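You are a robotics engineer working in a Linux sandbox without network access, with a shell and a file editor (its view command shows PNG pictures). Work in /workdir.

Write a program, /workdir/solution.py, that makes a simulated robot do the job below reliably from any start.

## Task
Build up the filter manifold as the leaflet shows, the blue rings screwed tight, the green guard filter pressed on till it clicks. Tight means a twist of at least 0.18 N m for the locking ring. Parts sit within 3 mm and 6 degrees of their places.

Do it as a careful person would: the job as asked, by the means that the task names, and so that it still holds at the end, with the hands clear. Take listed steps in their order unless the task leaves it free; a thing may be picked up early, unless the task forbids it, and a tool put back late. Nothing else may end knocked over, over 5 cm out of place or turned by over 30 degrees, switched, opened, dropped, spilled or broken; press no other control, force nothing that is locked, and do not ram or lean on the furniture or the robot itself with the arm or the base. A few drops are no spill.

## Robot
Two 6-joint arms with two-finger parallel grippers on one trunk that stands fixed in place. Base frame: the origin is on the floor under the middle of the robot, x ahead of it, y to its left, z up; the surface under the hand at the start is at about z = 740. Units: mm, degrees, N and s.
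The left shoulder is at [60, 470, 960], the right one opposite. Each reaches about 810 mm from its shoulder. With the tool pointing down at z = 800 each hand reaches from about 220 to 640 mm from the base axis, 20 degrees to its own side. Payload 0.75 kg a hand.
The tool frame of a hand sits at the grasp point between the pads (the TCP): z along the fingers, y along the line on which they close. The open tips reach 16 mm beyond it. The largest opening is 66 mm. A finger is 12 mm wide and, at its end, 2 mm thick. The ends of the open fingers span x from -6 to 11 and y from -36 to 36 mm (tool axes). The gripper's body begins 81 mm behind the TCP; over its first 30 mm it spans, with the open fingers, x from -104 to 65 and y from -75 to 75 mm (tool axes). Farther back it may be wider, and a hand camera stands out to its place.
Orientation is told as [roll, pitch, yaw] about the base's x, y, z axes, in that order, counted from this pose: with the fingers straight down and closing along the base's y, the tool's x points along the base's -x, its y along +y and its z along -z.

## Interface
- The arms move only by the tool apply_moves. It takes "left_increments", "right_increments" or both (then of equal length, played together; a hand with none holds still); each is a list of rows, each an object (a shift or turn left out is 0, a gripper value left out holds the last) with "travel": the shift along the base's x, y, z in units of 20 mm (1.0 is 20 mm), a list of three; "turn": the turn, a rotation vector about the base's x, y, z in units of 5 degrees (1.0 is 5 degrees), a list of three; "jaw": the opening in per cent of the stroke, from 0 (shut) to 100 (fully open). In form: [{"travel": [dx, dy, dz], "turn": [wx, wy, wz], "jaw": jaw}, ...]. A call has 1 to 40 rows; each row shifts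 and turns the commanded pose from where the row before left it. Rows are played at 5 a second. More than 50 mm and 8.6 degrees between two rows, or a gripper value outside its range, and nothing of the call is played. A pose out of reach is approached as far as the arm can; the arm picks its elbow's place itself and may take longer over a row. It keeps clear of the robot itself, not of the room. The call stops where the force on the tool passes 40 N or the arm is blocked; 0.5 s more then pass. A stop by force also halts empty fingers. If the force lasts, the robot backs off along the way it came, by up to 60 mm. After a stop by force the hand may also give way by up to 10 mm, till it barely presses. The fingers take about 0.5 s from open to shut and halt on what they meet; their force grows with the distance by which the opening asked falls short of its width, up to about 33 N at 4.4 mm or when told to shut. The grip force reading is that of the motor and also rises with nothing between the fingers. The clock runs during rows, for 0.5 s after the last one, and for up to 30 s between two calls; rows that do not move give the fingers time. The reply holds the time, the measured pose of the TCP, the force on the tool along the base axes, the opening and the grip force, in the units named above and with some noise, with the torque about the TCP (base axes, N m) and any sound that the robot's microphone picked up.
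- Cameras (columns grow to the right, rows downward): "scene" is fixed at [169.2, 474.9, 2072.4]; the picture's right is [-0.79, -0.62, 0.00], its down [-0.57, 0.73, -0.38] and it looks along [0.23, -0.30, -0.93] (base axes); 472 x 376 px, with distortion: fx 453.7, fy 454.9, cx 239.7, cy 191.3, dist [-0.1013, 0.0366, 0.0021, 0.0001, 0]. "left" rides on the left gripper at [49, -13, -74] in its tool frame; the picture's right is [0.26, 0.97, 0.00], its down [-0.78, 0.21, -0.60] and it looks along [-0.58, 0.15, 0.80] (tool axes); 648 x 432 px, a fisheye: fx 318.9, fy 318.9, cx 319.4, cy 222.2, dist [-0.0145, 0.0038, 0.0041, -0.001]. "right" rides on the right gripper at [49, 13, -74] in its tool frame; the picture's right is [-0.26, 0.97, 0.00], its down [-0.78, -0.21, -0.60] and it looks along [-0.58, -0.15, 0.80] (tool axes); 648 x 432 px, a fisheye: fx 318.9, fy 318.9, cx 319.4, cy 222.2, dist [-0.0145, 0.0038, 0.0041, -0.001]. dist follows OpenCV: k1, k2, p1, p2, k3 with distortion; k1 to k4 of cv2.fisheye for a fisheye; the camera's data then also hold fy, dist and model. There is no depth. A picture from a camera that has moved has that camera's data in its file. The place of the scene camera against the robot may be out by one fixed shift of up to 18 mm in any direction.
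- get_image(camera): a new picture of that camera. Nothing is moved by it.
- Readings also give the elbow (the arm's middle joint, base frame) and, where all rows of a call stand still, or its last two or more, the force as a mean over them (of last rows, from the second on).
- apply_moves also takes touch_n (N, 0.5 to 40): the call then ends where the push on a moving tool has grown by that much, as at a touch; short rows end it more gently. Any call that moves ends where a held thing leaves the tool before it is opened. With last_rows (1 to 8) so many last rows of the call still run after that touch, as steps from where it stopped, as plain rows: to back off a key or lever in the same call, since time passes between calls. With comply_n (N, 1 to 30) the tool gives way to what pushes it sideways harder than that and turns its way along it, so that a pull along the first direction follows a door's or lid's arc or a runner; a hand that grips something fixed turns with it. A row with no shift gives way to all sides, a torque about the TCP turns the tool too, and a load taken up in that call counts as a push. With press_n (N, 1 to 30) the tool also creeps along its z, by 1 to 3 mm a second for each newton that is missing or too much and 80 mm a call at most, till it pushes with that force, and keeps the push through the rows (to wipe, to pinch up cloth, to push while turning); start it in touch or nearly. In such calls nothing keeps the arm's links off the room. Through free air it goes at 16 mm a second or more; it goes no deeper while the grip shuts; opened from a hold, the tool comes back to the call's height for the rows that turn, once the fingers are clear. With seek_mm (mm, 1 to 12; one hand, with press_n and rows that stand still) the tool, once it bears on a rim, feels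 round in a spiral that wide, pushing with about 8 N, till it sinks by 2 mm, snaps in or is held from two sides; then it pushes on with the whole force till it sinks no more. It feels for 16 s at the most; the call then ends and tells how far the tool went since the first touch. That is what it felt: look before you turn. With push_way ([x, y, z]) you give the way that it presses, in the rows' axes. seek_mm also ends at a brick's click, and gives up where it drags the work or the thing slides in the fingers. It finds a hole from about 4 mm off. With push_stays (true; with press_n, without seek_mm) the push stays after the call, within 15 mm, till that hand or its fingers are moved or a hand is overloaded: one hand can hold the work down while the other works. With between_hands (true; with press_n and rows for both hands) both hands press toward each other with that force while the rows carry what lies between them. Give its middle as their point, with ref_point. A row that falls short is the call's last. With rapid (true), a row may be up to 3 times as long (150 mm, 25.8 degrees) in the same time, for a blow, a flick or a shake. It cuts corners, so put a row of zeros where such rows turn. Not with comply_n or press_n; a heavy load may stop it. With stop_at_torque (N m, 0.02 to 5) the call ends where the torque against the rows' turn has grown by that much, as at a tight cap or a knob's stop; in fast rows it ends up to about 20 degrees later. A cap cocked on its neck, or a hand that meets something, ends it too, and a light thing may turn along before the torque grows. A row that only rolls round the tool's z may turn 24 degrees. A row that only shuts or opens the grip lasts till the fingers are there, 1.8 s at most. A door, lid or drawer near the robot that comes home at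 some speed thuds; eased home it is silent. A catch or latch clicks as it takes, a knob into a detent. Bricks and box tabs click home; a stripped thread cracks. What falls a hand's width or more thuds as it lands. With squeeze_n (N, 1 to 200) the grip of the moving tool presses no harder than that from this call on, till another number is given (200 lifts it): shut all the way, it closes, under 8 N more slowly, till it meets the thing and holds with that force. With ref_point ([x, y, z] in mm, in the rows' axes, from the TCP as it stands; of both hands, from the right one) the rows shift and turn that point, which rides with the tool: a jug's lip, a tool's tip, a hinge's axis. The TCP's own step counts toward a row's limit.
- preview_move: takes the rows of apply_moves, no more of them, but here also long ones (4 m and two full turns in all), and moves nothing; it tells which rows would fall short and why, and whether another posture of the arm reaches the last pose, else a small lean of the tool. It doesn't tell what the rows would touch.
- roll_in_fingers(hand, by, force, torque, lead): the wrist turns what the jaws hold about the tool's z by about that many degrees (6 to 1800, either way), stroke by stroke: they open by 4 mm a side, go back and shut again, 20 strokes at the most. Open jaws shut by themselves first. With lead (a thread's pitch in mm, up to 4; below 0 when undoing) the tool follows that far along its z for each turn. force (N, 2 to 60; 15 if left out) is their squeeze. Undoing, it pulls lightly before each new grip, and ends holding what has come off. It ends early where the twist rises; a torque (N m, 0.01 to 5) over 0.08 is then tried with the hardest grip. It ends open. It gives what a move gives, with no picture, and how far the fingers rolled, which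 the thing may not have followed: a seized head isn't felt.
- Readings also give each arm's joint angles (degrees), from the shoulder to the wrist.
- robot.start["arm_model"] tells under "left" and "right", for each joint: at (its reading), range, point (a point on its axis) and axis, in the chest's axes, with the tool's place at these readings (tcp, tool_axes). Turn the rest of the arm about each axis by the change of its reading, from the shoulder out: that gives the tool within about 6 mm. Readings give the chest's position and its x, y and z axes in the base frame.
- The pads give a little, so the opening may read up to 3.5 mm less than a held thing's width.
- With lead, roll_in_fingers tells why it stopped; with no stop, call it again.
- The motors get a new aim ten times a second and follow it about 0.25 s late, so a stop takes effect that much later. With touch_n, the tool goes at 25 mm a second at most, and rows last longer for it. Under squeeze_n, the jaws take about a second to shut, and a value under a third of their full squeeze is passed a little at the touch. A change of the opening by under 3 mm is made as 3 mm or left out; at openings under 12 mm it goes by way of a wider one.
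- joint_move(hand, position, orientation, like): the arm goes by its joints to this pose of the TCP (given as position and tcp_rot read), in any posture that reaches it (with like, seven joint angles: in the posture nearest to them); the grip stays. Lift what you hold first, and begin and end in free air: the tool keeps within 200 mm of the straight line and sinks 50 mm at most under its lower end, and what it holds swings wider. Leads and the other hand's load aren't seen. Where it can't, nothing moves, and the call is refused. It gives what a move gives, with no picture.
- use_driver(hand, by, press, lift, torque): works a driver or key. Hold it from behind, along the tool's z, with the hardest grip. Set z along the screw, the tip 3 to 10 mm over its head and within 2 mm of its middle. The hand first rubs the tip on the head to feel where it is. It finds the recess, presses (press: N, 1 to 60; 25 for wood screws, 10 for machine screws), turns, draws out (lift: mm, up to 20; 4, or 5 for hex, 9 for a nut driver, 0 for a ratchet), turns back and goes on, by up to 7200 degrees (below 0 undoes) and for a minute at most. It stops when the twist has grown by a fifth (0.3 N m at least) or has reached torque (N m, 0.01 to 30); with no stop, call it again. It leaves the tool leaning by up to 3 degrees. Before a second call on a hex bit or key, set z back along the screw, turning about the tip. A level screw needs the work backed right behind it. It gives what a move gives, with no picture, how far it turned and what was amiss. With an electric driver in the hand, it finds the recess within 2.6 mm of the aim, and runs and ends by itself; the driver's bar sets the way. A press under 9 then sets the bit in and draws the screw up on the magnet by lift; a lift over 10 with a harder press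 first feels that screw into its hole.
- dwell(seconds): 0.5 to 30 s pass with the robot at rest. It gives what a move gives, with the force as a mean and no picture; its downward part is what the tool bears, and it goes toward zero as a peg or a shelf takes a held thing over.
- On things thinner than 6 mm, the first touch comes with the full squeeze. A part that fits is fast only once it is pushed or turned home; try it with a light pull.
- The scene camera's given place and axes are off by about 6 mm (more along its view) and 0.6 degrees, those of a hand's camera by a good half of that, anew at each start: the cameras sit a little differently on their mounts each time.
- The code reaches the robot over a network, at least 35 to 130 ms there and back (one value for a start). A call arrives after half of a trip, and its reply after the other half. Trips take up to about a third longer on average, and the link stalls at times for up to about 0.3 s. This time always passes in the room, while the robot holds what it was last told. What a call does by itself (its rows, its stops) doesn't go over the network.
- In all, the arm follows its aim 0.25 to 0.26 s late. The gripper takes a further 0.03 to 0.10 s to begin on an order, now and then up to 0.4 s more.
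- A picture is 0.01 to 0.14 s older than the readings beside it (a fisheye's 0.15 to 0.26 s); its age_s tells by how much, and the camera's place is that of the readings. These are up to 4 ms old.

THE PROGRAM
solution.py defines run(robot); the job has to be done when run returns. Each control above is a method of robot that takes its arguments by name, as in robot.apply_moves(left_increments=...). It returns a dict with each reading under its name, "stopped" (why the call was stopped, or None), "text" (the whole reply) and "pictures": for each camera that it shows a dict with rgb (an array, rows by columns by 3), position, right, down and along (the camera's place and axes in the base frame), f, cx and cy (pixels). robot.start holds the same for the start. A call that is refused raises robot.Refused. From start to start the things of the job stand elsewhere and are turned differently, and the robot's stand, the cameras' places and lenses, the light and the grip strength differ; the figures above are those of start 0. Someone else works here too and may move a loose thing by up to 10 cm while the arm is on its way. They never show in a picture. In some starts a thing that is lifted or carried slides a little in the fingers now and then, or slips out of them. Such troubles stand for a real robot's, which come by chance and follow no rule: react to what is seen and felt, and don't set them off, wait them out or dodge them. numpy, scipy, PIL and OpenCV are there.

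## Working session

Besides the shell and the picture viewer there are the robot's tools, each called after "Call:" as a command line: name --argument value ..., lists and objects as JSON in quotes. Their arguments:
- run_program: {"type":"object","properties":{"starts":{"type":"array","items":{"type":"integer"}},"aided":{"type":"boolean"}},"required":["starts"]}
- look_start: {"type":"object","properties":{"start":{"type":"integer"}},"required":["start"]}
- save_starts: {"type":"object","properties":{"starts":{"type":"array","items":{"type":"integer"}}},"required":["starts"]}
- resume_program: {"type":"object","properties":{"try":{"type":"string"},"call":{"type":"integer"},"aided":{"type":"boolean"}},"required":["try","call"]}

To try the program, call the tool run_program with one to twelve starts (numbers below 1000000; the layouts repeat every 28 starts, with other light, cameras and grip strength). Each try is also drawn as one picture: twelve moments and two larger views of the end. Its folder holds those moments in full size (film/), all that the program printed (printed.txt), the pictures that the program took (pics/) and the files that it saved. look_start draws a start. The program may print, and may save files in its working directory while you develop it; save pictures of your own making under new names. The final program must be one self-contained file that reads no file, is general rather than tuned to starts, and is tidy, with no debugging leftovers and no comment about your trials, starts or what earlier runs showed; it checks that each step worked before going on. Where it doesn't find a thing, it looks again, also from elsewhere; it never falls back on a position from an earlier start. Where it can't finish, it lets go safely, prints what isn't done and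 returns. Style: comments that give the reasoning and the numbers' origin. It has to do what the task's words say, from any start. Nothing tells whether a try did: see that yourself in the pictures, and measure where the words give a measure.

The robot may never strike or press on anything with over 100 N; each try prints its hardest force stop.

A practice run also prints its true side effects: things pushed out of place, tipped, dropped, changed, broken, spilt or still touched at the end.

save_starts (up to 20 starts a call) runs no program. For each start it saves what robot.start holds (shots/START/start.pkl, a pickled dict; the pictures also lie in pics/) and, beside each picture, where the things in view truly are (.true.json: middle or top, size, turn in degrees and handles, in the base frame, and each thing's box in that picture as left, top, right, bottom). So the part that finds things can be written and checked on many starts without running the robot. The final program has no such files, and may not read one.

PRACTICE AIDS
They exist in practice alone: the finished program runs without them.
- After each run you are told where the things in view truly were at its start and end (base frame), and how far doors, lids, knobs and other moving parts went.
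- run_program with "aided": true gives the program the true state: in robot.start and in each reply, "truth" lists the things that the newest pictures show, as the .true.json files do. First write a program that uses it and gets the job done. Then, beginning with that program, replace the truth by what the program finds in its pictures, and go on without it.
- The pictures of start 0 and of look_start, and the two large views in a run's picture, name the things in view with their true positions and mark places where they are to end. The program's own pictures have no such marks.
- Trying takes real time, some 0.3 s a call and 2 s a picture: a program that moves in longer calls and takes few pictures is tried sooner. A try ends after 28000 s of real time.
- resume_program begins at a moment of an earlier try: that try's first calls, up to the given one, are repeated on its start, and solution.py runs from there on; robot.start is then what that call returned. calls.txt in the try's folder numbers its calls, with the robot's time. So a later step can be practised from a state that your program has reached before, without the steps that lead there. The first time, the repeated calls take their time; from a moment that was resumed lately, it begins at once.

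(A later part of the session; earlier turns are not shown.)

```bash
cd /workdir; wc -l dev/src/*.py; cat dev/src/10_arm.py
```

```text
   325 dev/src/10_arm.py
   210 dev/src/20_shapes.py
   214 dev/src/30_vision.py
   170 dev/src/40_calib.py
   135 dev/src/45_find.py
   170 dev/src/50_plan.py
   237 dev/src/60_bench.py
   100 dev/src/70_hand.py
   188 dev/src/75_parts.py
   123 dev/src/77_moves.py
   167 dev/src/80_ring.py
    52 dev/src/90_job.py
  2091 total
import collections
import contextlib
import functools
import itertools

import cv2
import numpy as np
from scipy.ndimage import map_coordinates
from scipy.optimize import least_squares
from scipy.spatial import ConvexHull
from scipy.spatial.transform import Rotation

DEG = np.pi / 180
UP = np.array([0.0, 0.0, 1.0])
TABLE = 740.0  # the bench top; the arms are calibrated against it, so it is 740 by definition


class Trouble(Exception):
    """A step did not work; the caller looks again and tries anew."""


class Unseen(Trouble):
    """No arm can get a view of a place."""


# ----------------------------------------------------------------------------- geometry

def unit(v):
    return v / (np.linalg.norm(v, axis=-1, keepdims=True) + 1e-12)


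def angle(a, b):
    return np.arccos(np.clip((a * b).sum(-1), -1, 1))


def about(axis, turn):
    """Rotation matrices about x, y or z (0, 1, 2) for any array of angles."""
    turn = np.asarray(turn, float)
    i, j = (axis + 1) % 3, (axis + 2) % 3
    R = np.zeros(turn.shape + (3, 3))
    R[..., axis, axis] = 1
    R[..., i, i] = R[..., j, j] = np.cos(turn)
    R[..., j, i], R[..., i, j] = np.sin(turn), -np.sin(turn)
    return R


def spin(vector):
    return Rotation.from_rotvec(vector).as_matrix()


def spin_between(R_from, R_to):
    return Rotation.from_matrix(R_to @ np.swapaxes(R_from, -1, -2)).as_rotvec()


def nearest_rotation(M):
    u, _, vt = np.linalg.svd(M)
    return u @ vt


def frame_of(axis):
    """A frame with z along the axis and y level."""
    y = np.cross(UP, axis)
    y = unit(y) if np.linalg.norm(y) > 0.05 else unit(np.cross(axis, [1.0, 0, 0]))
    return np.array([np.cross(y, axis), y, axis]).T


# ----------------------------------------------------------------------------- arms

# Link lengths and joint ranges are those of robot.start["arm_model"]. The joints are waist,
# shoulder, elbow, forearm roll, wrist pitch and wrist roll. The elbow keeps 17 degrees from
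# straight and the wrist 14 from straight, where the robot's own controller stalls.
UPPER_ARM, FOREARM, HAND = np.array([60.0, 0, 300]), 300.0, 199.7
LOWEST = np.array([-120, -90, 28, -120, 14, -168]) * DEG
HIGHEST = np.array([120, 66, 170, 120, 121, 168]) * DEG
TOOL_IN_HAND = np.array([[0, 0, 1.0], [0, 1, 0], [-1, 0, 0]])
DOWN = np.diag([-1.0, 1, -1])  # the tool at roll, pitch and yaw 0

STIFFNESS = np.array([65.0, 250, 230, 35, 85, 10])  # N m per rad, from pushing on the bench
FRICTION_SHOWN = 0.55  # the share of a joint's friction that shows in the force reading
IDLE_TORQUE = np.array([0, -0.06, -0.03, 0, 0, 0])  # what it shows at rest, per N m on the shoulder
TRUST_FELT = np.array([0, 0.2, 0.2, 0, 0.3, 0])  # for the other joints it is too noisy
CUBE = np.array(list(itertools.product(np.linspace(-1, 1, 11), repeat=3)))
# Samples of the chance errors in a step: the command is rounded (0.4 mm), and friction varies.
JITTER = np.linalg.qr(np.random.default_rng(0).normal(size=(9, 9)))[0] * 3 * np.r_[[0.4] * 3, [0.12] * 6]
JITTER = np.vstack([JITTER, -JITTER])

# What the calibration finds for each arm, and the spread to expect of it (mm, rad, rad per N m).
ZERO, SHIFT, LEAN, FLEX = slice(0, 6), slice(6, 9), slice(9, 11), slice(11, 15)
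LENS_SHIFT, LENS_TURN = slice(15, 18), slice(18, 21)
ERROR_SPREAD = np.r_[[2.5 * DEG] * 6, [4.0] * 3, [0.5 * DEG] * 2,
                     np.array([0.1, 0.1, 0.3, 0.4]) * DEG, 3.2, 2.0, 3.5, [0.25 * DEG] * 3]


def links(q):
    """Elbow, wrist and TCP (from the shoulder), the tool's axes and the joints' axes."""
    upper = about(2, q[..., 0]) @ about(1, q[..., 1])
    fore = upper @ about(1, q[..., 2] - np.pi / 2)
    rolled = fore @ about(0, q[..., 3])
    hand = rolled @ about(1, q[..., 4]) @ about(0, q[..., 5])
    elbow = upper @ UPPER_ARM
    wrist = elbow + FOREARM * fore[..., 0]
    axes = np.stack([UP + 0 * elbow, upper[..., 1], upper[..., 1], fore[..., 0], rolled[..., 1],
                     hand[..., 0]], -2)
    return elbow, wrist, wrist + HAND * hand[..., 0], hand @ TOOL_IN_HAND, axes


def solve_joints(p, R):
    """Elbow-up joints for tool poses given from the shoulder; NaN beyond reach."""
    wrist = p - HAND * R[..., 2]
    d, upper = np.linalg.norm(wrist, axis=-1), np.linalg.norm(UPPER_ARM)
    crank = np.arctan2(UPPER_ARM[0], UPPER_ARM[2])
    with np.errstate(invalid="ignore"):
        rise = np.arccos((upper ** 2 + d ** 2 - FOREARM ** 2) / (2 * upper * d))
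        bend = np.arccos((upper ** 2 + FOREARM ** 2 - d ** 2) / (2 * upper * FOREARM))
    waist = np.arctan2(wrist[..., 1], wrist[..., 0])
    shoulder = np.arctan2(np.hypot(wrist[..., 0], wrist[..., 1]), wrist[..., 2]) - rise - crank
    elbow = np.pi - bend + crank
    fore = about(2, waist) @ about(1, shoulder + elbow - np.pi / 2)
    M = np.swapaxes(fore, -1, -2) @ R @ TOOL_IN_HAND.T
    return np.stack([waist, shoulder, elbow, np.arctan2(M[..., 1, 0], -M[..., 2, 0]),
                     np.arccos(np.clip(M[..., 0, 0], -1, 1)),
                     np.arctan2(M[..., 0, 1], M[..., 0, 2])], -1)


def weight_torques(q):
    """Rough torques (N m) of the arm's weight on shoulder, elbow, forearm roll and wrist pitch."""
    elbow, wrist, tcp, _, axes = links(q)
    hand = 9.0 * 0.45 * (tcp - wrist)  # about 9 N a link, near its middle
    fore = hand + 9.0 * 1.5 * (wrist - elbow)
    moments = np.stack([fore + 9.0 * 2.5 * elbow, fore, hand, hand], -2)
    return (np.cross(moments, -UP) * axes[..., 1:5, :]).sum(-1) / 1000


def friction(q):
    """How far each joint trails its command while it slides, measured by stepping the command.

    The shoulder's gear binds the more, the more weight it bears."""
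    return np.array([0.16, 0.15 + 0.078 * abs(weight_torques(q)[0]), 0.47, 0.14, 0.19, 0.15]) * DEG


class Arm:
    """One arm. Joint values are always those that the motors read; poses are true ones."""

    def __init__(self, robot, side):
        self.robot, self.side = robot, side
        self.sign = 1 if side == "left" else -1
        self.shoulder = np.array([60.0, 470 * self.sign, 960])
        # The hand camera as the task gives it, with the digits that the pictures' data add.
        self.lens = np.array([48.5, -12.85 * self.sign, -73.7])
        self.lens_axes = nearest_rotation(np.array([[0.2559 * self.sign, 0.9667, 0],
                                                    [-0.7759, 0.2053 * self.sign, -0.5966],
                                                    [-0.5767, 0.1528 * self.sign, 0.8025]]).T)
        self.error = np.zeros(len(ERROR_SPREAD))
        self.lag = np.zeros(6)  # how far the command is thought to be ahead of each joint
        self.load = None  # the part in the fingers, in the tool's frame
        self.sounds = []
        self.read(robot.start)

    def read(self, reply):
        side = self.side
        R = Rotation.from_euler("xyz", reply[side + "_tcp_rot"], degrees=True).as_matrix() @ DOWN
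        self.q = solve_joints(np.array(reply[side + "_position"]) - self.shoulder, R)
        self.width = float(reply[side + "_gripper_width"])
        self.reply = reply
        return reply

    def _base(self, error):
        return self.shoulder + error[SHIFT], spin([*error[LEAN], 0])

    def tool(self, q=None, error=None):
        """True place and axes of the tool."""
        error = self.error if error is None else error
        q = (self.q if q is None else q) + error[ZERO]
        q[..., 1:5] += error[FLEX] * weight_torques(q)
        origin, lean = self._base(error)
        _, _, p, R, _ = links(q)
        return origin + p @ lean.T, lean @ R

    def camera(self, q, error=None):
        error = self.error if error is None else error
        p, R = self.tool(q, error)
        return (p + R @ (self.lens + error[LENS_SHIFT]),
                R @ spin(error[LENS_TURN]) @ self.lens_axes)

    def joints(self, p, R, slack=0.0):
        """Joint readings that put the tool truly there; NaN where the arm can't."""
        origin, lean = self._base(self.error)
        bent = solve_joints((p - origin) @ lean, lean.T @ R)
        q = bent.copy()
        for _ in range(2):
            q[..., 1:5] = bent[..., 1:5] - self.error[FLEX] * weight_torques(q)
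        q -= self.error[ZERO]
        return np.where(((q >= LOWEST - slack) & (q <= HIGHEST + slack)).all(-1, keepdims=True), q, np.nan)

    def call(self, rows, **options):
        self.read(self.robot.apply_moves(**{self.side + "_increments": rows}, **options))
        self.sounds.append(str(self.reply.get("heard")))
        if self.load is not None and self.width < 0.55 * GRIPS[self.load.kind].width:
            kind, self.load = self.load.kind, None
            raise Trouble("the %s slipped out of the fingers" % kind)
        return self.reply

    def play(self, commands, turning=True, jaw=None, **options):
        """Take the command through these joint sets, one a row; gives why it stopped, if it did."""
        if not np.isfinite(commands).all():
            raise Trouble("out of the %s arm's reach" % self.side)
        way = [self.q + self.lag]
        for command in commands:  # a row may shift by 50 mm and turn by 8.6 degrees at most
            _, _, p, R, _ = links(np.array([way[-1], command]))
            count = max(np.linalg.norm(p[1] - p[0]) / 46, np.linalg.norm(spin_between(*R)) / (8 * DEG))
            way += list(np.linspace(way[-1], command, int(count) + 2)[1:])
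        _, _, p, R, _ = links(np.array(way))
        # The robot rounds each row's shift to 0.1 mm; rounding the sum keeps that from adding up.
        rows = [{"travel": (shift / 20).tolist()} for shift in np.diff(np.round(p - p[0], 1), axis=0)]
        for row, turn in zip(rows, spin_between(R[:-1], R[1:]) if turning else ()):
            row["turn"] = (turn / (5 * DEG)).tolist()
        if jaw is not None:
            rows[0]["jaw"] = float(np.clip(jaw / 0.66, 0, 100))
        for first in range(0, len(rows), 40):
            self.lag = np.zeros(6)  # a stop or a slip sets the command back to where the arm is
            stopped = self.call(rows[first:first + 40], **options)["stopped"]
            if stopped:
                return stopped
        self.lag = commands[-1] - self.q
        return None

    def follow(self, legs, jaw=None, rest=True, **options):
        """Go through (joints, mm per row) legs, the command leading each joint by its friction.

        To come to rest the lead is taken back at the end, so that no joint creeps on."""
        if not np.isfinite([goal for goal, _ in legs]).all():
            raise Trouble("out of the %s arm's reach" % self.side)
        start, commands = self.q, []
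        for goal, step in legs:
            _, _, p, R, _ = links(np.linspace(start, goal, 5))
            count = 4 * max(np.linalg.norm(np.diff(p, axis=0), axis=1).max() / step,
                            np.linalg.norm(spin_between(R[:-1], R[1:]), axis=1).max()
                            / (min(step, 18) * 0.36 * DEG))
            # The command's jitter does the last quarter of it.
            lead = 0.75 * np.clip((goal - start) / (0.3 * DEG), -1, 1) * friction(goal)
            commands += list(np.linspace(start, goal, int(count) + 2)[1:] + lead)
            slid, start = np.abs(goal - start) > 1.2 * DEG, goal
        stopped = self.play(commands + [commands[-1]] * (1 + rest) + [start] * rest, jaw=jaw, **options)
        if stopped:
            raise Trouble("the %s arm was stopped: %s" % (self.side, stopped))
        # The arm's sag changes on the way, so the command is now best known from where the
        # joints that slid have come to rest, and from the torques.
        self.lag = np.clip(np.where(slid, lead * (not rest), self.lag), -friction(self.q), friction(self.q))
        self.lag += 2.5 * TRUST_FELT * (self.felt() - self.lag)

    def nudge(self, point, way, force=0.0):
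        """Move a point that rides with the tool by a short way, and bear down on it with this force.

        A joint only slides once its command is more than its friction away, and till then the
        others move the tool astray. So the shift of the command is chosen by what all the joints
        will make of it. It is not turned, which would more than double its jitter."""
        levers, band, was = self.levers(point), friction(self.q), self.q
        _, _, (here, p), (axes, R), _ = links(np.array([self.q, self.q + self.lag]))
        ahead = solve_joints(p + way + np.eye(4, 3, -1), R)
        wanted, per_mm = solve_joints(here + way, axes) - self.q, ahead[1:] - ahead[0]
        if not np.isfinite(per_mm + wanted).all():
            raise Trouble("out of the %s arm's reach" % self.side)
        slack = ahead[0] - self.q - self.yielding(self.q, point, force)
        jitter, best = JITTER[:, :3] @ per_mm + JITTER[:, 3:] * band, (wanted - slack)[:3]
        for size in (2.0, 0.5, 0.12):
            shifts = (best + size * DEG * CUBE) @ np.linalg.inv(per_mm[:, :3])
            pull = slack + (shifts @ per_mm)[:, None] + jitter
            slides = pull - 0.96 * np.clip(pull, -band, band)  # within its friction a joint creeps by 4 %
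            misses = ((slides - wanted) @ levers * (1, 1, 0.5)) ** 2
            choice = shifts[(misses.sum(2).mean(1) + 0.002 * (shifts ** 2).sum(1)).argmin()]
            best = choice @ per_mm[:, :3]
        count = int(np.linalg.norm(way) / 8 + np.linalg.norm(choice) / 16) + 1
        stopped = self.play(solve_joints(p + np.linspace(0, way + choice, count + 1)[1:], R), turning=False)
        if stopped:
            raise Trouble("the %s arm was stopped: %s" % (self.side, stopped))
        if self.bearing() < 2:  # the tool is free, so the joints that slid trail by just their friction
            edge = np.where(np.abs(self.q - was) > 0.2 * DEG, np.sign(self.q - was) * band,
                            np.clip(self.lag, -band, band))
            self.lag += 0.5 * (edge - self.lag)
        self.lag += TRUST_FELT * (self.felt() - self.lag)

    def aim(self, command, step):
        """Take the command itself to these joints, whatever the arm does."""
        start = self.q + self.lag
        count = int(np.nan_to_num(np.linalg.norm(links(command)[2] - links(start)[2])) / step) + 2
        return self.play(np.linspace(start, command, count)[1:])

    def at(self, point):
        """Where a point is that rides with the tool."""
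        p, R = self.tool()
        return p + R @ point

    def levers(self, point):
        """How far such a point moves (mm) per radian of each joint."""
        p, R = self.tool(self.q + np.eye(7, 6, -1) * 1e-4)
        places = p + R @ point
        return (places[1:] - places[0]) / 1e-4

    def torques(self):
        """The joints' torques (N m) beyond the arm's weight, worked back from the force reading."""
        elbow, wrist, _, _, axes = links(self.q)
        arms = np.cross(axes, wrist - np.array([0 * elbow, 0 * elbow, elbow, wrist, wrist, wrist]))
        torques = -arms @ self.reply[self.side + "_contact_force"] / 1000 - axes @ self.reply[self.side + "_ft_torque"]
        return torques - IDLE_TORQUE * abs(weight_torques(self.q)[0])

    def felt(self):
        """How far each command is ahead of its joint, going by the torques."""
        torques, band = self.torques(), friction(self.q)
        rubbing = np.clip(torques / (FRICTION_SHOWN * STIFFNESS), -band, band)
        return rubbing + torques / STIFFNESS - FRICTION_SHOWN * rubbing

    def bearing(self):
        """About the force (N) with which the tool bears down: the shoulder's torque beyond its friction."""
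        beyond = self.torques()[1] - FRICTION_SHOWN * STIFFNESS[1] * friction(self.q)[1]
        return -1000 * beyond / self.levers(np.zeros(3))[1, 2]

    def yielding(self, q, point, force):
        """How far the joints give way when such a point bears down with this force."""
        p, R = self.tool(q + np.eye(7, 6, -1) * 1e-4)
        heights = (p + R @ point)[:, 2]
        return force * (heights[0] - heights[1:]) / 1e-4 / 1000 / STIFFNESS

    def sideways(self):
        """The way that the waist moves the hand."""
        return np.array([-np.sin(self.q[0]), np.cos(self.q[0]), 0])
```

```bash
cd /workdir; cat dev/src/70_hand.py dev/src/75_parts.py dev/src/77_moves.py
```

```text
# ----------------------------------------------------------------------------- small moves

def carried(arm):
    """The part in the fingers, in the room's frame."""
    p, R = arm.tool()
    return Thing(arm.load.kind, p + R @ arm.load.foot, R @ arm.load.axis)


def hold(arm, thing):
    """Note where this part sits in the fingers."""
    p, R = arm.tool()
    arm.load.foot, arm.load.axis = (thing.foot - p) @ R, thing.axis @ R


def grip(arm, jaw, squeeze=200):
    arm.call([{"jaw": float(np.clip(jaw / 0.66, 0, 100))}], squeeze_n=squeeze)


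def let_go(arm, jaw):
    """Take the push off first, or the freed arm would spring on."""
    arm.aim(arm.q, 8)
    thing, arm.load = arm.load and carried(arm), None
    grip(arm, jaw)
    return thing


def glide(arm, p, R, step=6.0, **options):
    """Go straight to this tool pose, `step` mm a row."""
    p0, R0 = arm.tool()
    shares = np.linspace(0, 1, int(np.linalg.norm(p - p0) / 30) + 2)[1:, None]
    way = arm.joints(p0 + shares * (p - p0), spin(shares * spin_between(R0, R)) @ R0, slack=8 * DEG)
    arm.follow([(q, step) for q in way], **options)


def shift(arm, way, step=10.0, **options):
    p, R = arm.tool()
    glide(arm, p + way, R, step, **options)


def back_off(arm):
    shift(arm, -HOVER * arm.tool()[1][:, 2])


def steer(arm, point, goal, within, dip=2.0):
    """Sink onto the goal in small steps, putting the sideways error right on the way.

    The joints stick and slip, so each step lands 0.6 mm off; the last few millimetres are
    only taken once a step happened to land well. It also ends on top of something."""
    stuck = touching = False
    for _ in range(24):
        off = goal - arm.at(point)
        say(arm, off, point)  #D
        lined_up = np.linalg.norm(off[:2]) < within
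        if off[2] > dip:
            shift(arm, UP * (off[2] + 18))
            shift(arm, goal + UP * 7 - arm.at(point), 5, rest=False)
        elif (off[2] > -1.2 and lined_up) or touching:
            return
        else:
            side = arm.sideways()
            across = sum(0.7 * (off @ way) * way * (abs(off @ way) > within / 2)
                         for way in (side, np.cross(side, UP)))
            down = np.clip(-0.7 * off[2], 1, 4) + 1.5 * stuck if lined_up or off[2] < -3 else 0
            stuck = arm.nudge(across - UP * down) < 0.3 and down > 0
            touching = stuck and off[2] > -5 and arm.bearing() > 6


def sink(arm, point, goal, force=4.0):
    """Go down till the point is at the goal's height or is held up; gives how far it stays above."""
    for _ in range(40):
        off = goal - arm.at(point)
        say(arm, off, point)  #D
        if off[2] > -0.5 or arm.bearing() > force:
            break
        arm.nudge(off * (0.3, 0.3, 0) - UP * np.clip(-0.5 * off[2], 2, 4))
    return arm.at(point)[2] - goal[2]


def feel_in(arm, point, goal):
    """Slide a part that bears on a rim round in a spiral; gives whether it sank to the goal.

    The command has to swing by some millimetres before the joints' friction lets the part follow."""
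    middle, last = (goal - arm.at(point)) * (1, 1, 0), np.zeros(3)
    for k in range(18):
        swing = middle + (1.5 + 0.25 * k) * about(2, 70 * DEG * k)[:, 0]
        arm.nudge(swing - last)
        say(arm, goal - arm.at(point), point)  #D
        last = swing
        if arm.at(point)[2] < goal[2]:
            arm.nudge(middle - last)
            return True
    return False


def press(arm, point, goal, force):
    """Push straight down at the goal: each joint is told to go as much further as it will yield."""
    R = arm.tool()[1]
    q = arm.joints(goal - R @ point, R, slack=1)
    arm.aim(q + arm.drag + arm.yielding(q, point, force), 4)
    say(arm, goal - arm.at(point), point)  #D
# ----------------------------------------------------------------------------- moving parts

def locate(thing, view, others, reach, height, tilt):
    """Fit a thing that is within `reach` mm sideways and `height` mm up or down of where it is thought."""
    grid = level_grid(reach, reach / 9)
    rivals = [thing.copy(), thing.copy()]
    rivals[1].move(grid[slide([thing], [view], grid)[0].argmax()])
    for rival in rivals:
        fit(rival, [view], others, spread=(reach / 2, reach / 2, height), tilt=tilt, reaches=(6, 4, 2, 2))
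    best = rivals[int(rivals[1].score > rivals[0].score + 0.03)]
    thing.foot, thing.axis, thing.score, thing.seen = best.foot, best.axis, best.score, best.seen
    return best.score


def inspect(bench, arm):
    """Measure how the part sits in the fingers, where it may have slid or swung; gives the picture."""
    view, R, rivals = bench.look(arm), arm.tool()[1], [carried(arm), carried(arm)]
    pinch, grid = arm.at(PINCH), level_grid(9, 1.5)[:, [0, 2, 1]] @ R.T
    swung = [Thing(arm.load.kind, pinch + turn @ (rivals[0].foot - pinch), turn @ rivals[0].axis)
             for turn in spin(np.arange(-24, 25, 4)[:, None] * DEG * R[:, 1])]
    best, offset = divmod(slide(swung, [view], grid).argmax(), len(grid))
    rivals[1] = swung[best]
    rivals[1].move(grid[offset])
    for rival in rivals:
        fit(rival, [view], (), spread=(3, 0.5, 3), tilt=(0.02, 0.15, 0.02), frame=R, reaches=(8, 5, 3, 2, 2))
    best = rivals[int(rivals[1].score > rivals[0].score + 0.08)]
    note('inspect', (best.foot - carried(arm).foot) @ R, 'deg %.1f' % (angle(best.axis, carried(arm).axis) / DEG), [r.score for r in rivals], 'w', arm.width)  #D
    if best.score > 0.25:
        hold(arm, best)
    return view


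def reach_for(bench, arm, thing, R):
    """Look at the thing from just behind the grasp, then bring the open fingers round it."""
    was, obstacles = thing.copy(), bench.obstacles(thing)
    jaw = jaw_for(grasp_place(thing, R), R, thing.kind, obstacles)
    bench.travel(arm, arm.joints(grasp_place(thing, R) - HOVER * R[:, 2], R), jaw=jaw)
    view = bench.look(arm)
    found = locate(thing, view, bench.things(thing), 9, 0.6, (0.02, 0.02, 0.15))
    note('hover', thing.middle - was.middle, 'deg %.1f' % (angle(thing.axis, was.axis) / DEG), found); shot(bench, view, [thing], thing.kind + '_hover')  #D
    if found < 0.33 and thing in bench.loose:
        bench.loose.remove(thing)
        raise Trouble("the %s is not where it was" % thing.kind)
    R = spin(np.cross(was.axis, thing.axis)) @ R
    if hand_room(grasp_place(thing, R), R, jaw, obstacles, care=0) < -1.5:
        raise Trouble("the %s has moved up to something" % thing.kind)
    glide(arm, grasp_place(thing, R) + UP * 9, R, step=10, rest=False)
    steer(arm, PINCH, thing.at(GRIPS[thing.kind].height) + UP * 0.5, 1.5)
    return jaw


def pick(bench, arm, thing, R):
    """Take a loose part and lift it clear."""
    hand = GRIPS[thing.kind]
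    jaw = reach_for(bench, arm, thing, R)
    grip(arm, 0, hand.squeeze)
    note('shut', arm.at(PINCH) - thing.at(hand.height), arm.width)  #D
    bench.loose.remove(thing)
    if not -5 < arm.width - hand.width < 3:  # the pads give by up to 3.5 mm
        let_go(arm, jaw)
        raise Trouble("the fingers did not get the %s right" % thing.kind)
    arm.load = thing
    hold(arm, thing.copy())
    thing.foot[1] -= thing.at(hand.height)[1]  # the fingers have drawn it to their middle
    shift(arm, UP * 45)
    view = inspect(bench, arm)
    shot(bench, view, [carried(arm)], thing.kind + '_held')  #D


def carry_poses(arm, goal):
    """Tool poses, by turn, that put the part in the fingers where the goal is."""
    across = unit(np.cross([0, 1.0, 0], arm.load.axis))
    R = frame_of(goal.axis) @ about(2, TURNS) @ np.array([across, np.cross(arm.load.axis, across), arm.load.axis])
    return goal.foot - R @ arm.load.foot, R


def bring(bench, arm, goal, height):
    """Carry the part to so high above the goal, with the hand turned as suits there.

    Gives the opening that there is room for."""
    p, R = carry_poses(arm, goal)
    costs = pose_costs(arm, p, R, goal.kind, bench.obstacles(), height)
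    if not np.isfinite(costs.min()):
        raise Trouble("the %s can't be put there as it is held" % goal.kind)
    best = costs.argmin()
    bench.travel(arm, arm.joints(p[best] + UP * height, R[best]))
    return jaw_for(p[best], R[best], goal.kind, bench.obstacles())


def line_up(arm, goal, height):
    """Set the part parallel to the goal and so high above it, leaving the joints sliding down."""
    R = spin(np.cross(carried(arm).axis, goal.axis)) @ arm.tool()[1]
    glide(arm, goal.foot + UP * height - R @ arm.load.foot, R, step=5, rest=False)


def put_down(bench, arm, goal):
    """Leave the part on the bench, to be taken in another way or by the other hand."""
    jaw = bring(bench, arm, goal, 45)
    inspect(bench, arm)
    line_up(arm, goal, 10)
    steer(arm, arm.load.foot, goal.foot + UP * 3, 4, dip=5)
    sink(arm, arm.load.foot, goal.foot - UP * 3, 2)
    thing = arm.load
    thing.foot = let_go(arm, jaw).foot * (1, 1, 0) + UP * goal.foot[2]
    thing.axis = goal.axis
    back_off(arm)
    view = bench.look(arm)
    found = locate(thing, view, bench.things(), 18, 0.6, (0.02, 0.02, 0.15))
    note('left', thing.foot - goal.foot, found); shot(bench, view, [thing], thing.kind + '_down')  #D
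    if found < 0.45:
        raise Trouble("the %s did not stay where it was put" % goal.kind)
    bench.loose.append(thing)


def sight(bench, stack, view, hiding):
    """Take the place of what a part is to go on from this picture, in which the part shows too:
    so the arm's own error drops out."""
    for thing in stack[2:] or stack[-1:]:
        trial = thing.copy()
        fit(trial, [view], bench.things(thing) + hiding, spread=(1.5, 1.5, 0.5),
            tilt=0.01 if len(stack) > 2 else 0.001, reaches=(5, 3, 2))
        note(' sight', thing.kind, trial.foot - thing.foot, 'deg %.1f' % (angle(trial.axis, UP) / DEG), trial.score, trial.seen)  #D
        if trial.score > 0.35:
            thing.foot, thing.axis = trial.foot, trial.axis


def enter(bench, arm, stack, free):
    """From above the stack, get the part over the rim and home; gives whether it went."""
    kind, view = arm.load.kind, inspect(bench, arm)
    sight(bench, stack, view, [carried(arm)])
    shot(bench, view, [carried(arm)] + stack, kind + '_over')  #D
    goal, foot, push = seat_on(stack, kind), arm.load.foot, SEATS[kind].push
    # The ring's bore is wide; what has to find the funnel is the lip, 11.5 mm up inside it.
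    mouth = stack[-1].at(stack[-1].shape.top - 11.5) if kind == "ring" else goal.at(free)
    line_up(arm, Thing(kind, mouth, goal.axis), 12)
    steer(arm, foot, mouth + UP * 2, 1.2 if kind == "bung" else 0.7, dip=1.5)
    if free < 5:  # too shallow to be felt; the picture afterwards tells
        sink(arm, foot, goal.foot - UP * (kind != "frit"), 2)
        return True
    if sink(arm, foot, mouth - UP * 4) > 1 and not feel_in(arm, foot, mouth - UP * 3):
        return False
    arm.sounds = []
    sink(arm, foot, goal.foot - UP * 2, 3)
    for force in range(4, push + 1, 3 if kind == "bung" else 4):
        press(arm, foot, np.r_[arm.at(foot)[:2], goal.foot[2]], force)
        if kind == "guard" and "snap" in arm.sounds:
            break
    note('end', arm.at(foot) - goal.foot, set(arm.sounds))  #D
    return "snap" in arm.sounds if kind == "guard" else arm.at(foot)[2] < goal.foot[2] + 5


def misfit(bench, stack, thing, view):
    """Measure the part and what it sits on in the same picture; gives by how many times the allowed
    distance or lean (2.5 mm and 5 degrees, for a frit in its shallow recess less) it is off."""
    sight(bench, stack, view, [thing])
    goal = seat_on(stack, thing.kind)
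    locate(thing, view, bench.things(thing), 4.5, 3, 0.06)
    off, lean = thing.foot - goal.foot, angle(thing.axis, goal.axis) / DEG
    note('PLACED', thing.kind, off, 'deg %.1f' % lean, thing.score); shot(bench, view, stack + [thing], thing.kind + '_placed')  #D
    return max(np.linalg.norm(off[:2]) / 2.5, abs(off[2]) / (4 if thing.kind == "ring" else 2.5),
               lean / (3.5 if thing.kind == "frit" else 5))


def mount(bench, arm, stack):
    """Fit the part in the fingers on the stack, let go, and look whether it sits right."""
    thing = arm.load
    free = stack[-1].shape.top - SEATS[thing.kind].rise  # this high above its seat it is clear
    jaw = bring(bench, arm, seat_on(stack, thing.kind), free + 28)
    for _ in range(3):
        if enter(bench, arm, stack, free):
            break
        arm.aim(arm.q, 8)
        shift(arm, UP * (seat_on(stack, thing.kind).foot[2] + free + 28 - carried(arm).foot[2]), 6)
    else:
        raise Trouble("the %s did not go home" % thing.kind)
    let_go(arm, jaw)
    goal = seat_on(stack, thing.kind)
    thing.foot, thing.axis = goal.foot, goal.axis
    back_off(arm)
    off = misfit(bench, stack, thing, bench.look(arm))
    if thing.score < 0.33:
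        raise Trouble("the %s is not on its seat" % thing.kind)
    if off > 1:
        bench.loose.append(thing)
        raise Trouble("the %s sits askew" % thing.kind)
    if thing.kind in ("guard", "bung"):  # these sit fast, so their true place is the seat's
        thing.foot, thing.axis = seat_on(stack, thing.kind).foot, UP
    stack.append(thing)
# ----------------------------------------------------------------------------- choosing moves

EASY = 12.0  # plain moves cost 1 to 8

# A part in a hand or on the bench, with what it costs the arm to take it, by slant and turn.
Start = collections.namedtuple("Start", "arm thing costs")


def starts_of(bench, thing, obstacles):
    return [Start(arm, thing, grasp_costs(arm, thing, obstacles, turns=FINE_TURNS)) for arm in bench.arms]


def free_spots(size, obstacles):
    """A few places between the arms with room to leave a part."""
    grid = box(np.arange(250, 620, 20), np.arange(-200, 201, 20), [TABLE + 40])
    gaps = room(np.stack([grid, grid - UP * 36], 1), 0, obstacles, 90, floor=0)
    tall = room(grid[:, None] + UP * 110, 0, obstacles, 110, floor=0)
    merit = np.where(gaps > size + 6, np.minimum(gaps - size, 35) + 0.3 * tall, -np.inf)
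    merit, spots = merit - 0.12 * np.abs(grid[:, 1]) - 0.05 * np.abs(grid[:, 0] - 330), []
    while len(spots) < 5 and np.isfinite(merit.max()):
        spots.append(grid[merit.argmax()] * (1, 1, 0) + UP * TABLE)
        merit[np.linalg.norm((grid - spots[-1])[:, :2], axis=1) < 70] = -np.inf
    return spots


def seat_ends(bench, kind, stacks, obstacles):
    """(arm, stack, cost by slant) of fitting such a part on each stack."""
    limit = np.where(np.abs(SLANTS) < GRIPS[kind].slant, (SLANTS / (30 * DEG)) ** 2, np.inf)
    return [(arm, stack, limit + grasp_costs(arm, seat_on(stack, kind), obstacles,
                                             stack[-1].shape.top - SEATS[kind].rise + 28).min(1))
            for stack in stacks for arm in bench.arms]


def best_move(starts, ends):
    """(cost, start, slant's index, end): a grasp keeps its slant, so that has to suit both ends."""
    return min(((total.min(), start, total.argmin(), end) for start in starts for arm, end, onward in ends
                if arm is start.arm for total in [start.costs.min(1) + onward]),
               key=lambda move: move[0], default=(np.inf,) * 4)


def plan_move(bench, starts, stacks, obstacles, direct=True):
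    """The best next move that gets a part to one of the stacks: the start, the slant's index, and
    the stack or a pose on the bench. Where no grasp suits both ends or no arm reaches both, the
    part is left on the bench between, once or more: first standing is tried, then lying."""
    kind, halts = starts[0].thing.kind, []
    shape, ends = SHAPES[kind], seat_ends(bench, kind, stacks, obstacles)
    skipped, hardship = 0 if direct else len(ends), min(start.costs.min() for start in starts)
    flat = [tilt for tilt in shape.safe_rests if np.sin(tilt) < 0.1][:1 if kind == "frit" else 2]
    for level, tilts in enumerate([flat, [tilt for tilt in shape.safe_rests if np.sin(tilt) > 0.1], [], [], []]):
        cost, start, slant, end = best_move(starts, ends[skipped:])
        if cost < hardship + EASY * (level + 1) or level == 4:
            break
        for spot, (axis, height) in itertools.product(free_spots(shape.size, obstacles),
                                                      shape.poses(tilts, 30 * DEG)):
            pose = Thing.around(kind, spot + UP * height, axis)
            halts.append((pose, {arm: grasp_costs(arm, pose, obstacles).min(1) for arm in bench.arms}))
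        onwards = [min((costs[arm] + onward).min() for arm, _, onward in ends) for _, costs in halts]
        ends += [(arm, pose, costs[arm] + onward + 8) for (pose, costs), onward in zip(halts, onwards)
                 for arm in bench.arms if np.isfinite(onward)]
    if not np.isfinite(cost):
        raise Trouble("no hand can take a %s to its place" % kind)
    note('PLAN', kind, start[0].side, start[1].middle, 'slant %.0f' % (SLANTS[slant] / DEG), 'cost %.1f' % cost, 'level', level, *((end.middle, end.axis) if isinstance(end, Thing) else (end[0].foot,)))  #D
    return start, slant, end


def deliver(bench, arm, end):
    bench.scene = (end if isinstance(end, Thing) else end[0]).foot
    (put_down if isinstance(end, Thing) else mount)(bench, arm, end)


def move(bench, start, slant, end):
    arm, thing, costs = start
    bench.scene = thing.middle
    pick(bench, arm, thing, grasp_axes(thing.axis, SLANTS[slant], FINE_TURNS[costs[slant].argmin()]))
    deliver(bench, arm, end)


def fetch(bench, kind):
    """Move a loose part of this kind to its seat, or a step nearer to it."""
    stacks = bench.wanting(kind)
    starts = sum((starts_of(bench, thing, bench.obstacles(thing)) for thing in bench.loose if thing.kind == kind), [])
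    cost, *direct = best_move(starts, seat_ends(bench, kind, stacks, bench.obstacles()))
    if cost < EASY:
        note('PLAN', kind, direct[0].arm.side, direct[0].thing.middle, 'slant %.0f' % (SLANTS[direct[1]] / DEG), 'cost %.1f' % cost, direct[2][0].foot)  #D
        return move(bench, *direct)
    thing = min(starts, key=lambda start: start.costs.min()).thing
    move(bench, *plan_move(bench, [start for start in starts if start.thing is thing], stacks, bench.obstacles(thing)))


def carry_on(bench, arm):
    """Find a way on for the part that a trouble has left in the fingers."""
    likeness = (UP @ about(1, -SLANTS) @ DOWN) @ arm.load.axis
    start = Start(arm, arm.load, np.where(likeness == likeness.max(), 0, np.inf)[:, None])
    deliver(bench, arm, plan_move(bench, [start], bench.wanting(arm.load.kind), bench.obstacles())[2])


def built_up(bench, kind):
    """The three stacks as they will be when this kind is due."""
    stacks = [[stack[0]] for stack in bench.stacks[:3]]
    for stack, name in itertools.product(stacks, STEPS[1:STEPS.index(kind)]):
        stack.append(seat_on(stack, name))
        if name == "ring":
            stack[2:] = [Thing("unit", stack[2].foot)]
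    return stacks


def make_way(bench, thing, due):
    """Move a part that stands by the manifold away from it, if what is built there will shut it in."""
    thing.weighed = True
    stacks = built_up(bench, thing.kind)
    built = sum(stacks, []) + [seat_on(stack, thing.kind) for stack in stacks]
    built.append(seat_on(bench.stacks[3][:1], "guard"))
    if min(other.gap(thing.middle) for other in built) > 110:
        return
    gone = [other for other in bench.loose if other.kind in STEPS[:STEPS.index(thing.kind)]]
    later = min(start.costs.min() for start in starts_of(bench, thing, bench.obstacles(thing, *gone) + built))
    starts = starts_of(bench, thing, bench.obstacles(thing))
    now = min(start.costs.min() for start in starts)
    note('WAY', thing.kind, thing.middle, now, later)  #D
    if later > max(EASY, now + 5):
        move(bench, *plan_move(bench, starts, stacks, bench.obstacles(thing) + sum(stacks, []), direct=False))
    elif later > EASY:
        thing.weighed = due  # it may come free when its neighbours have gone
```

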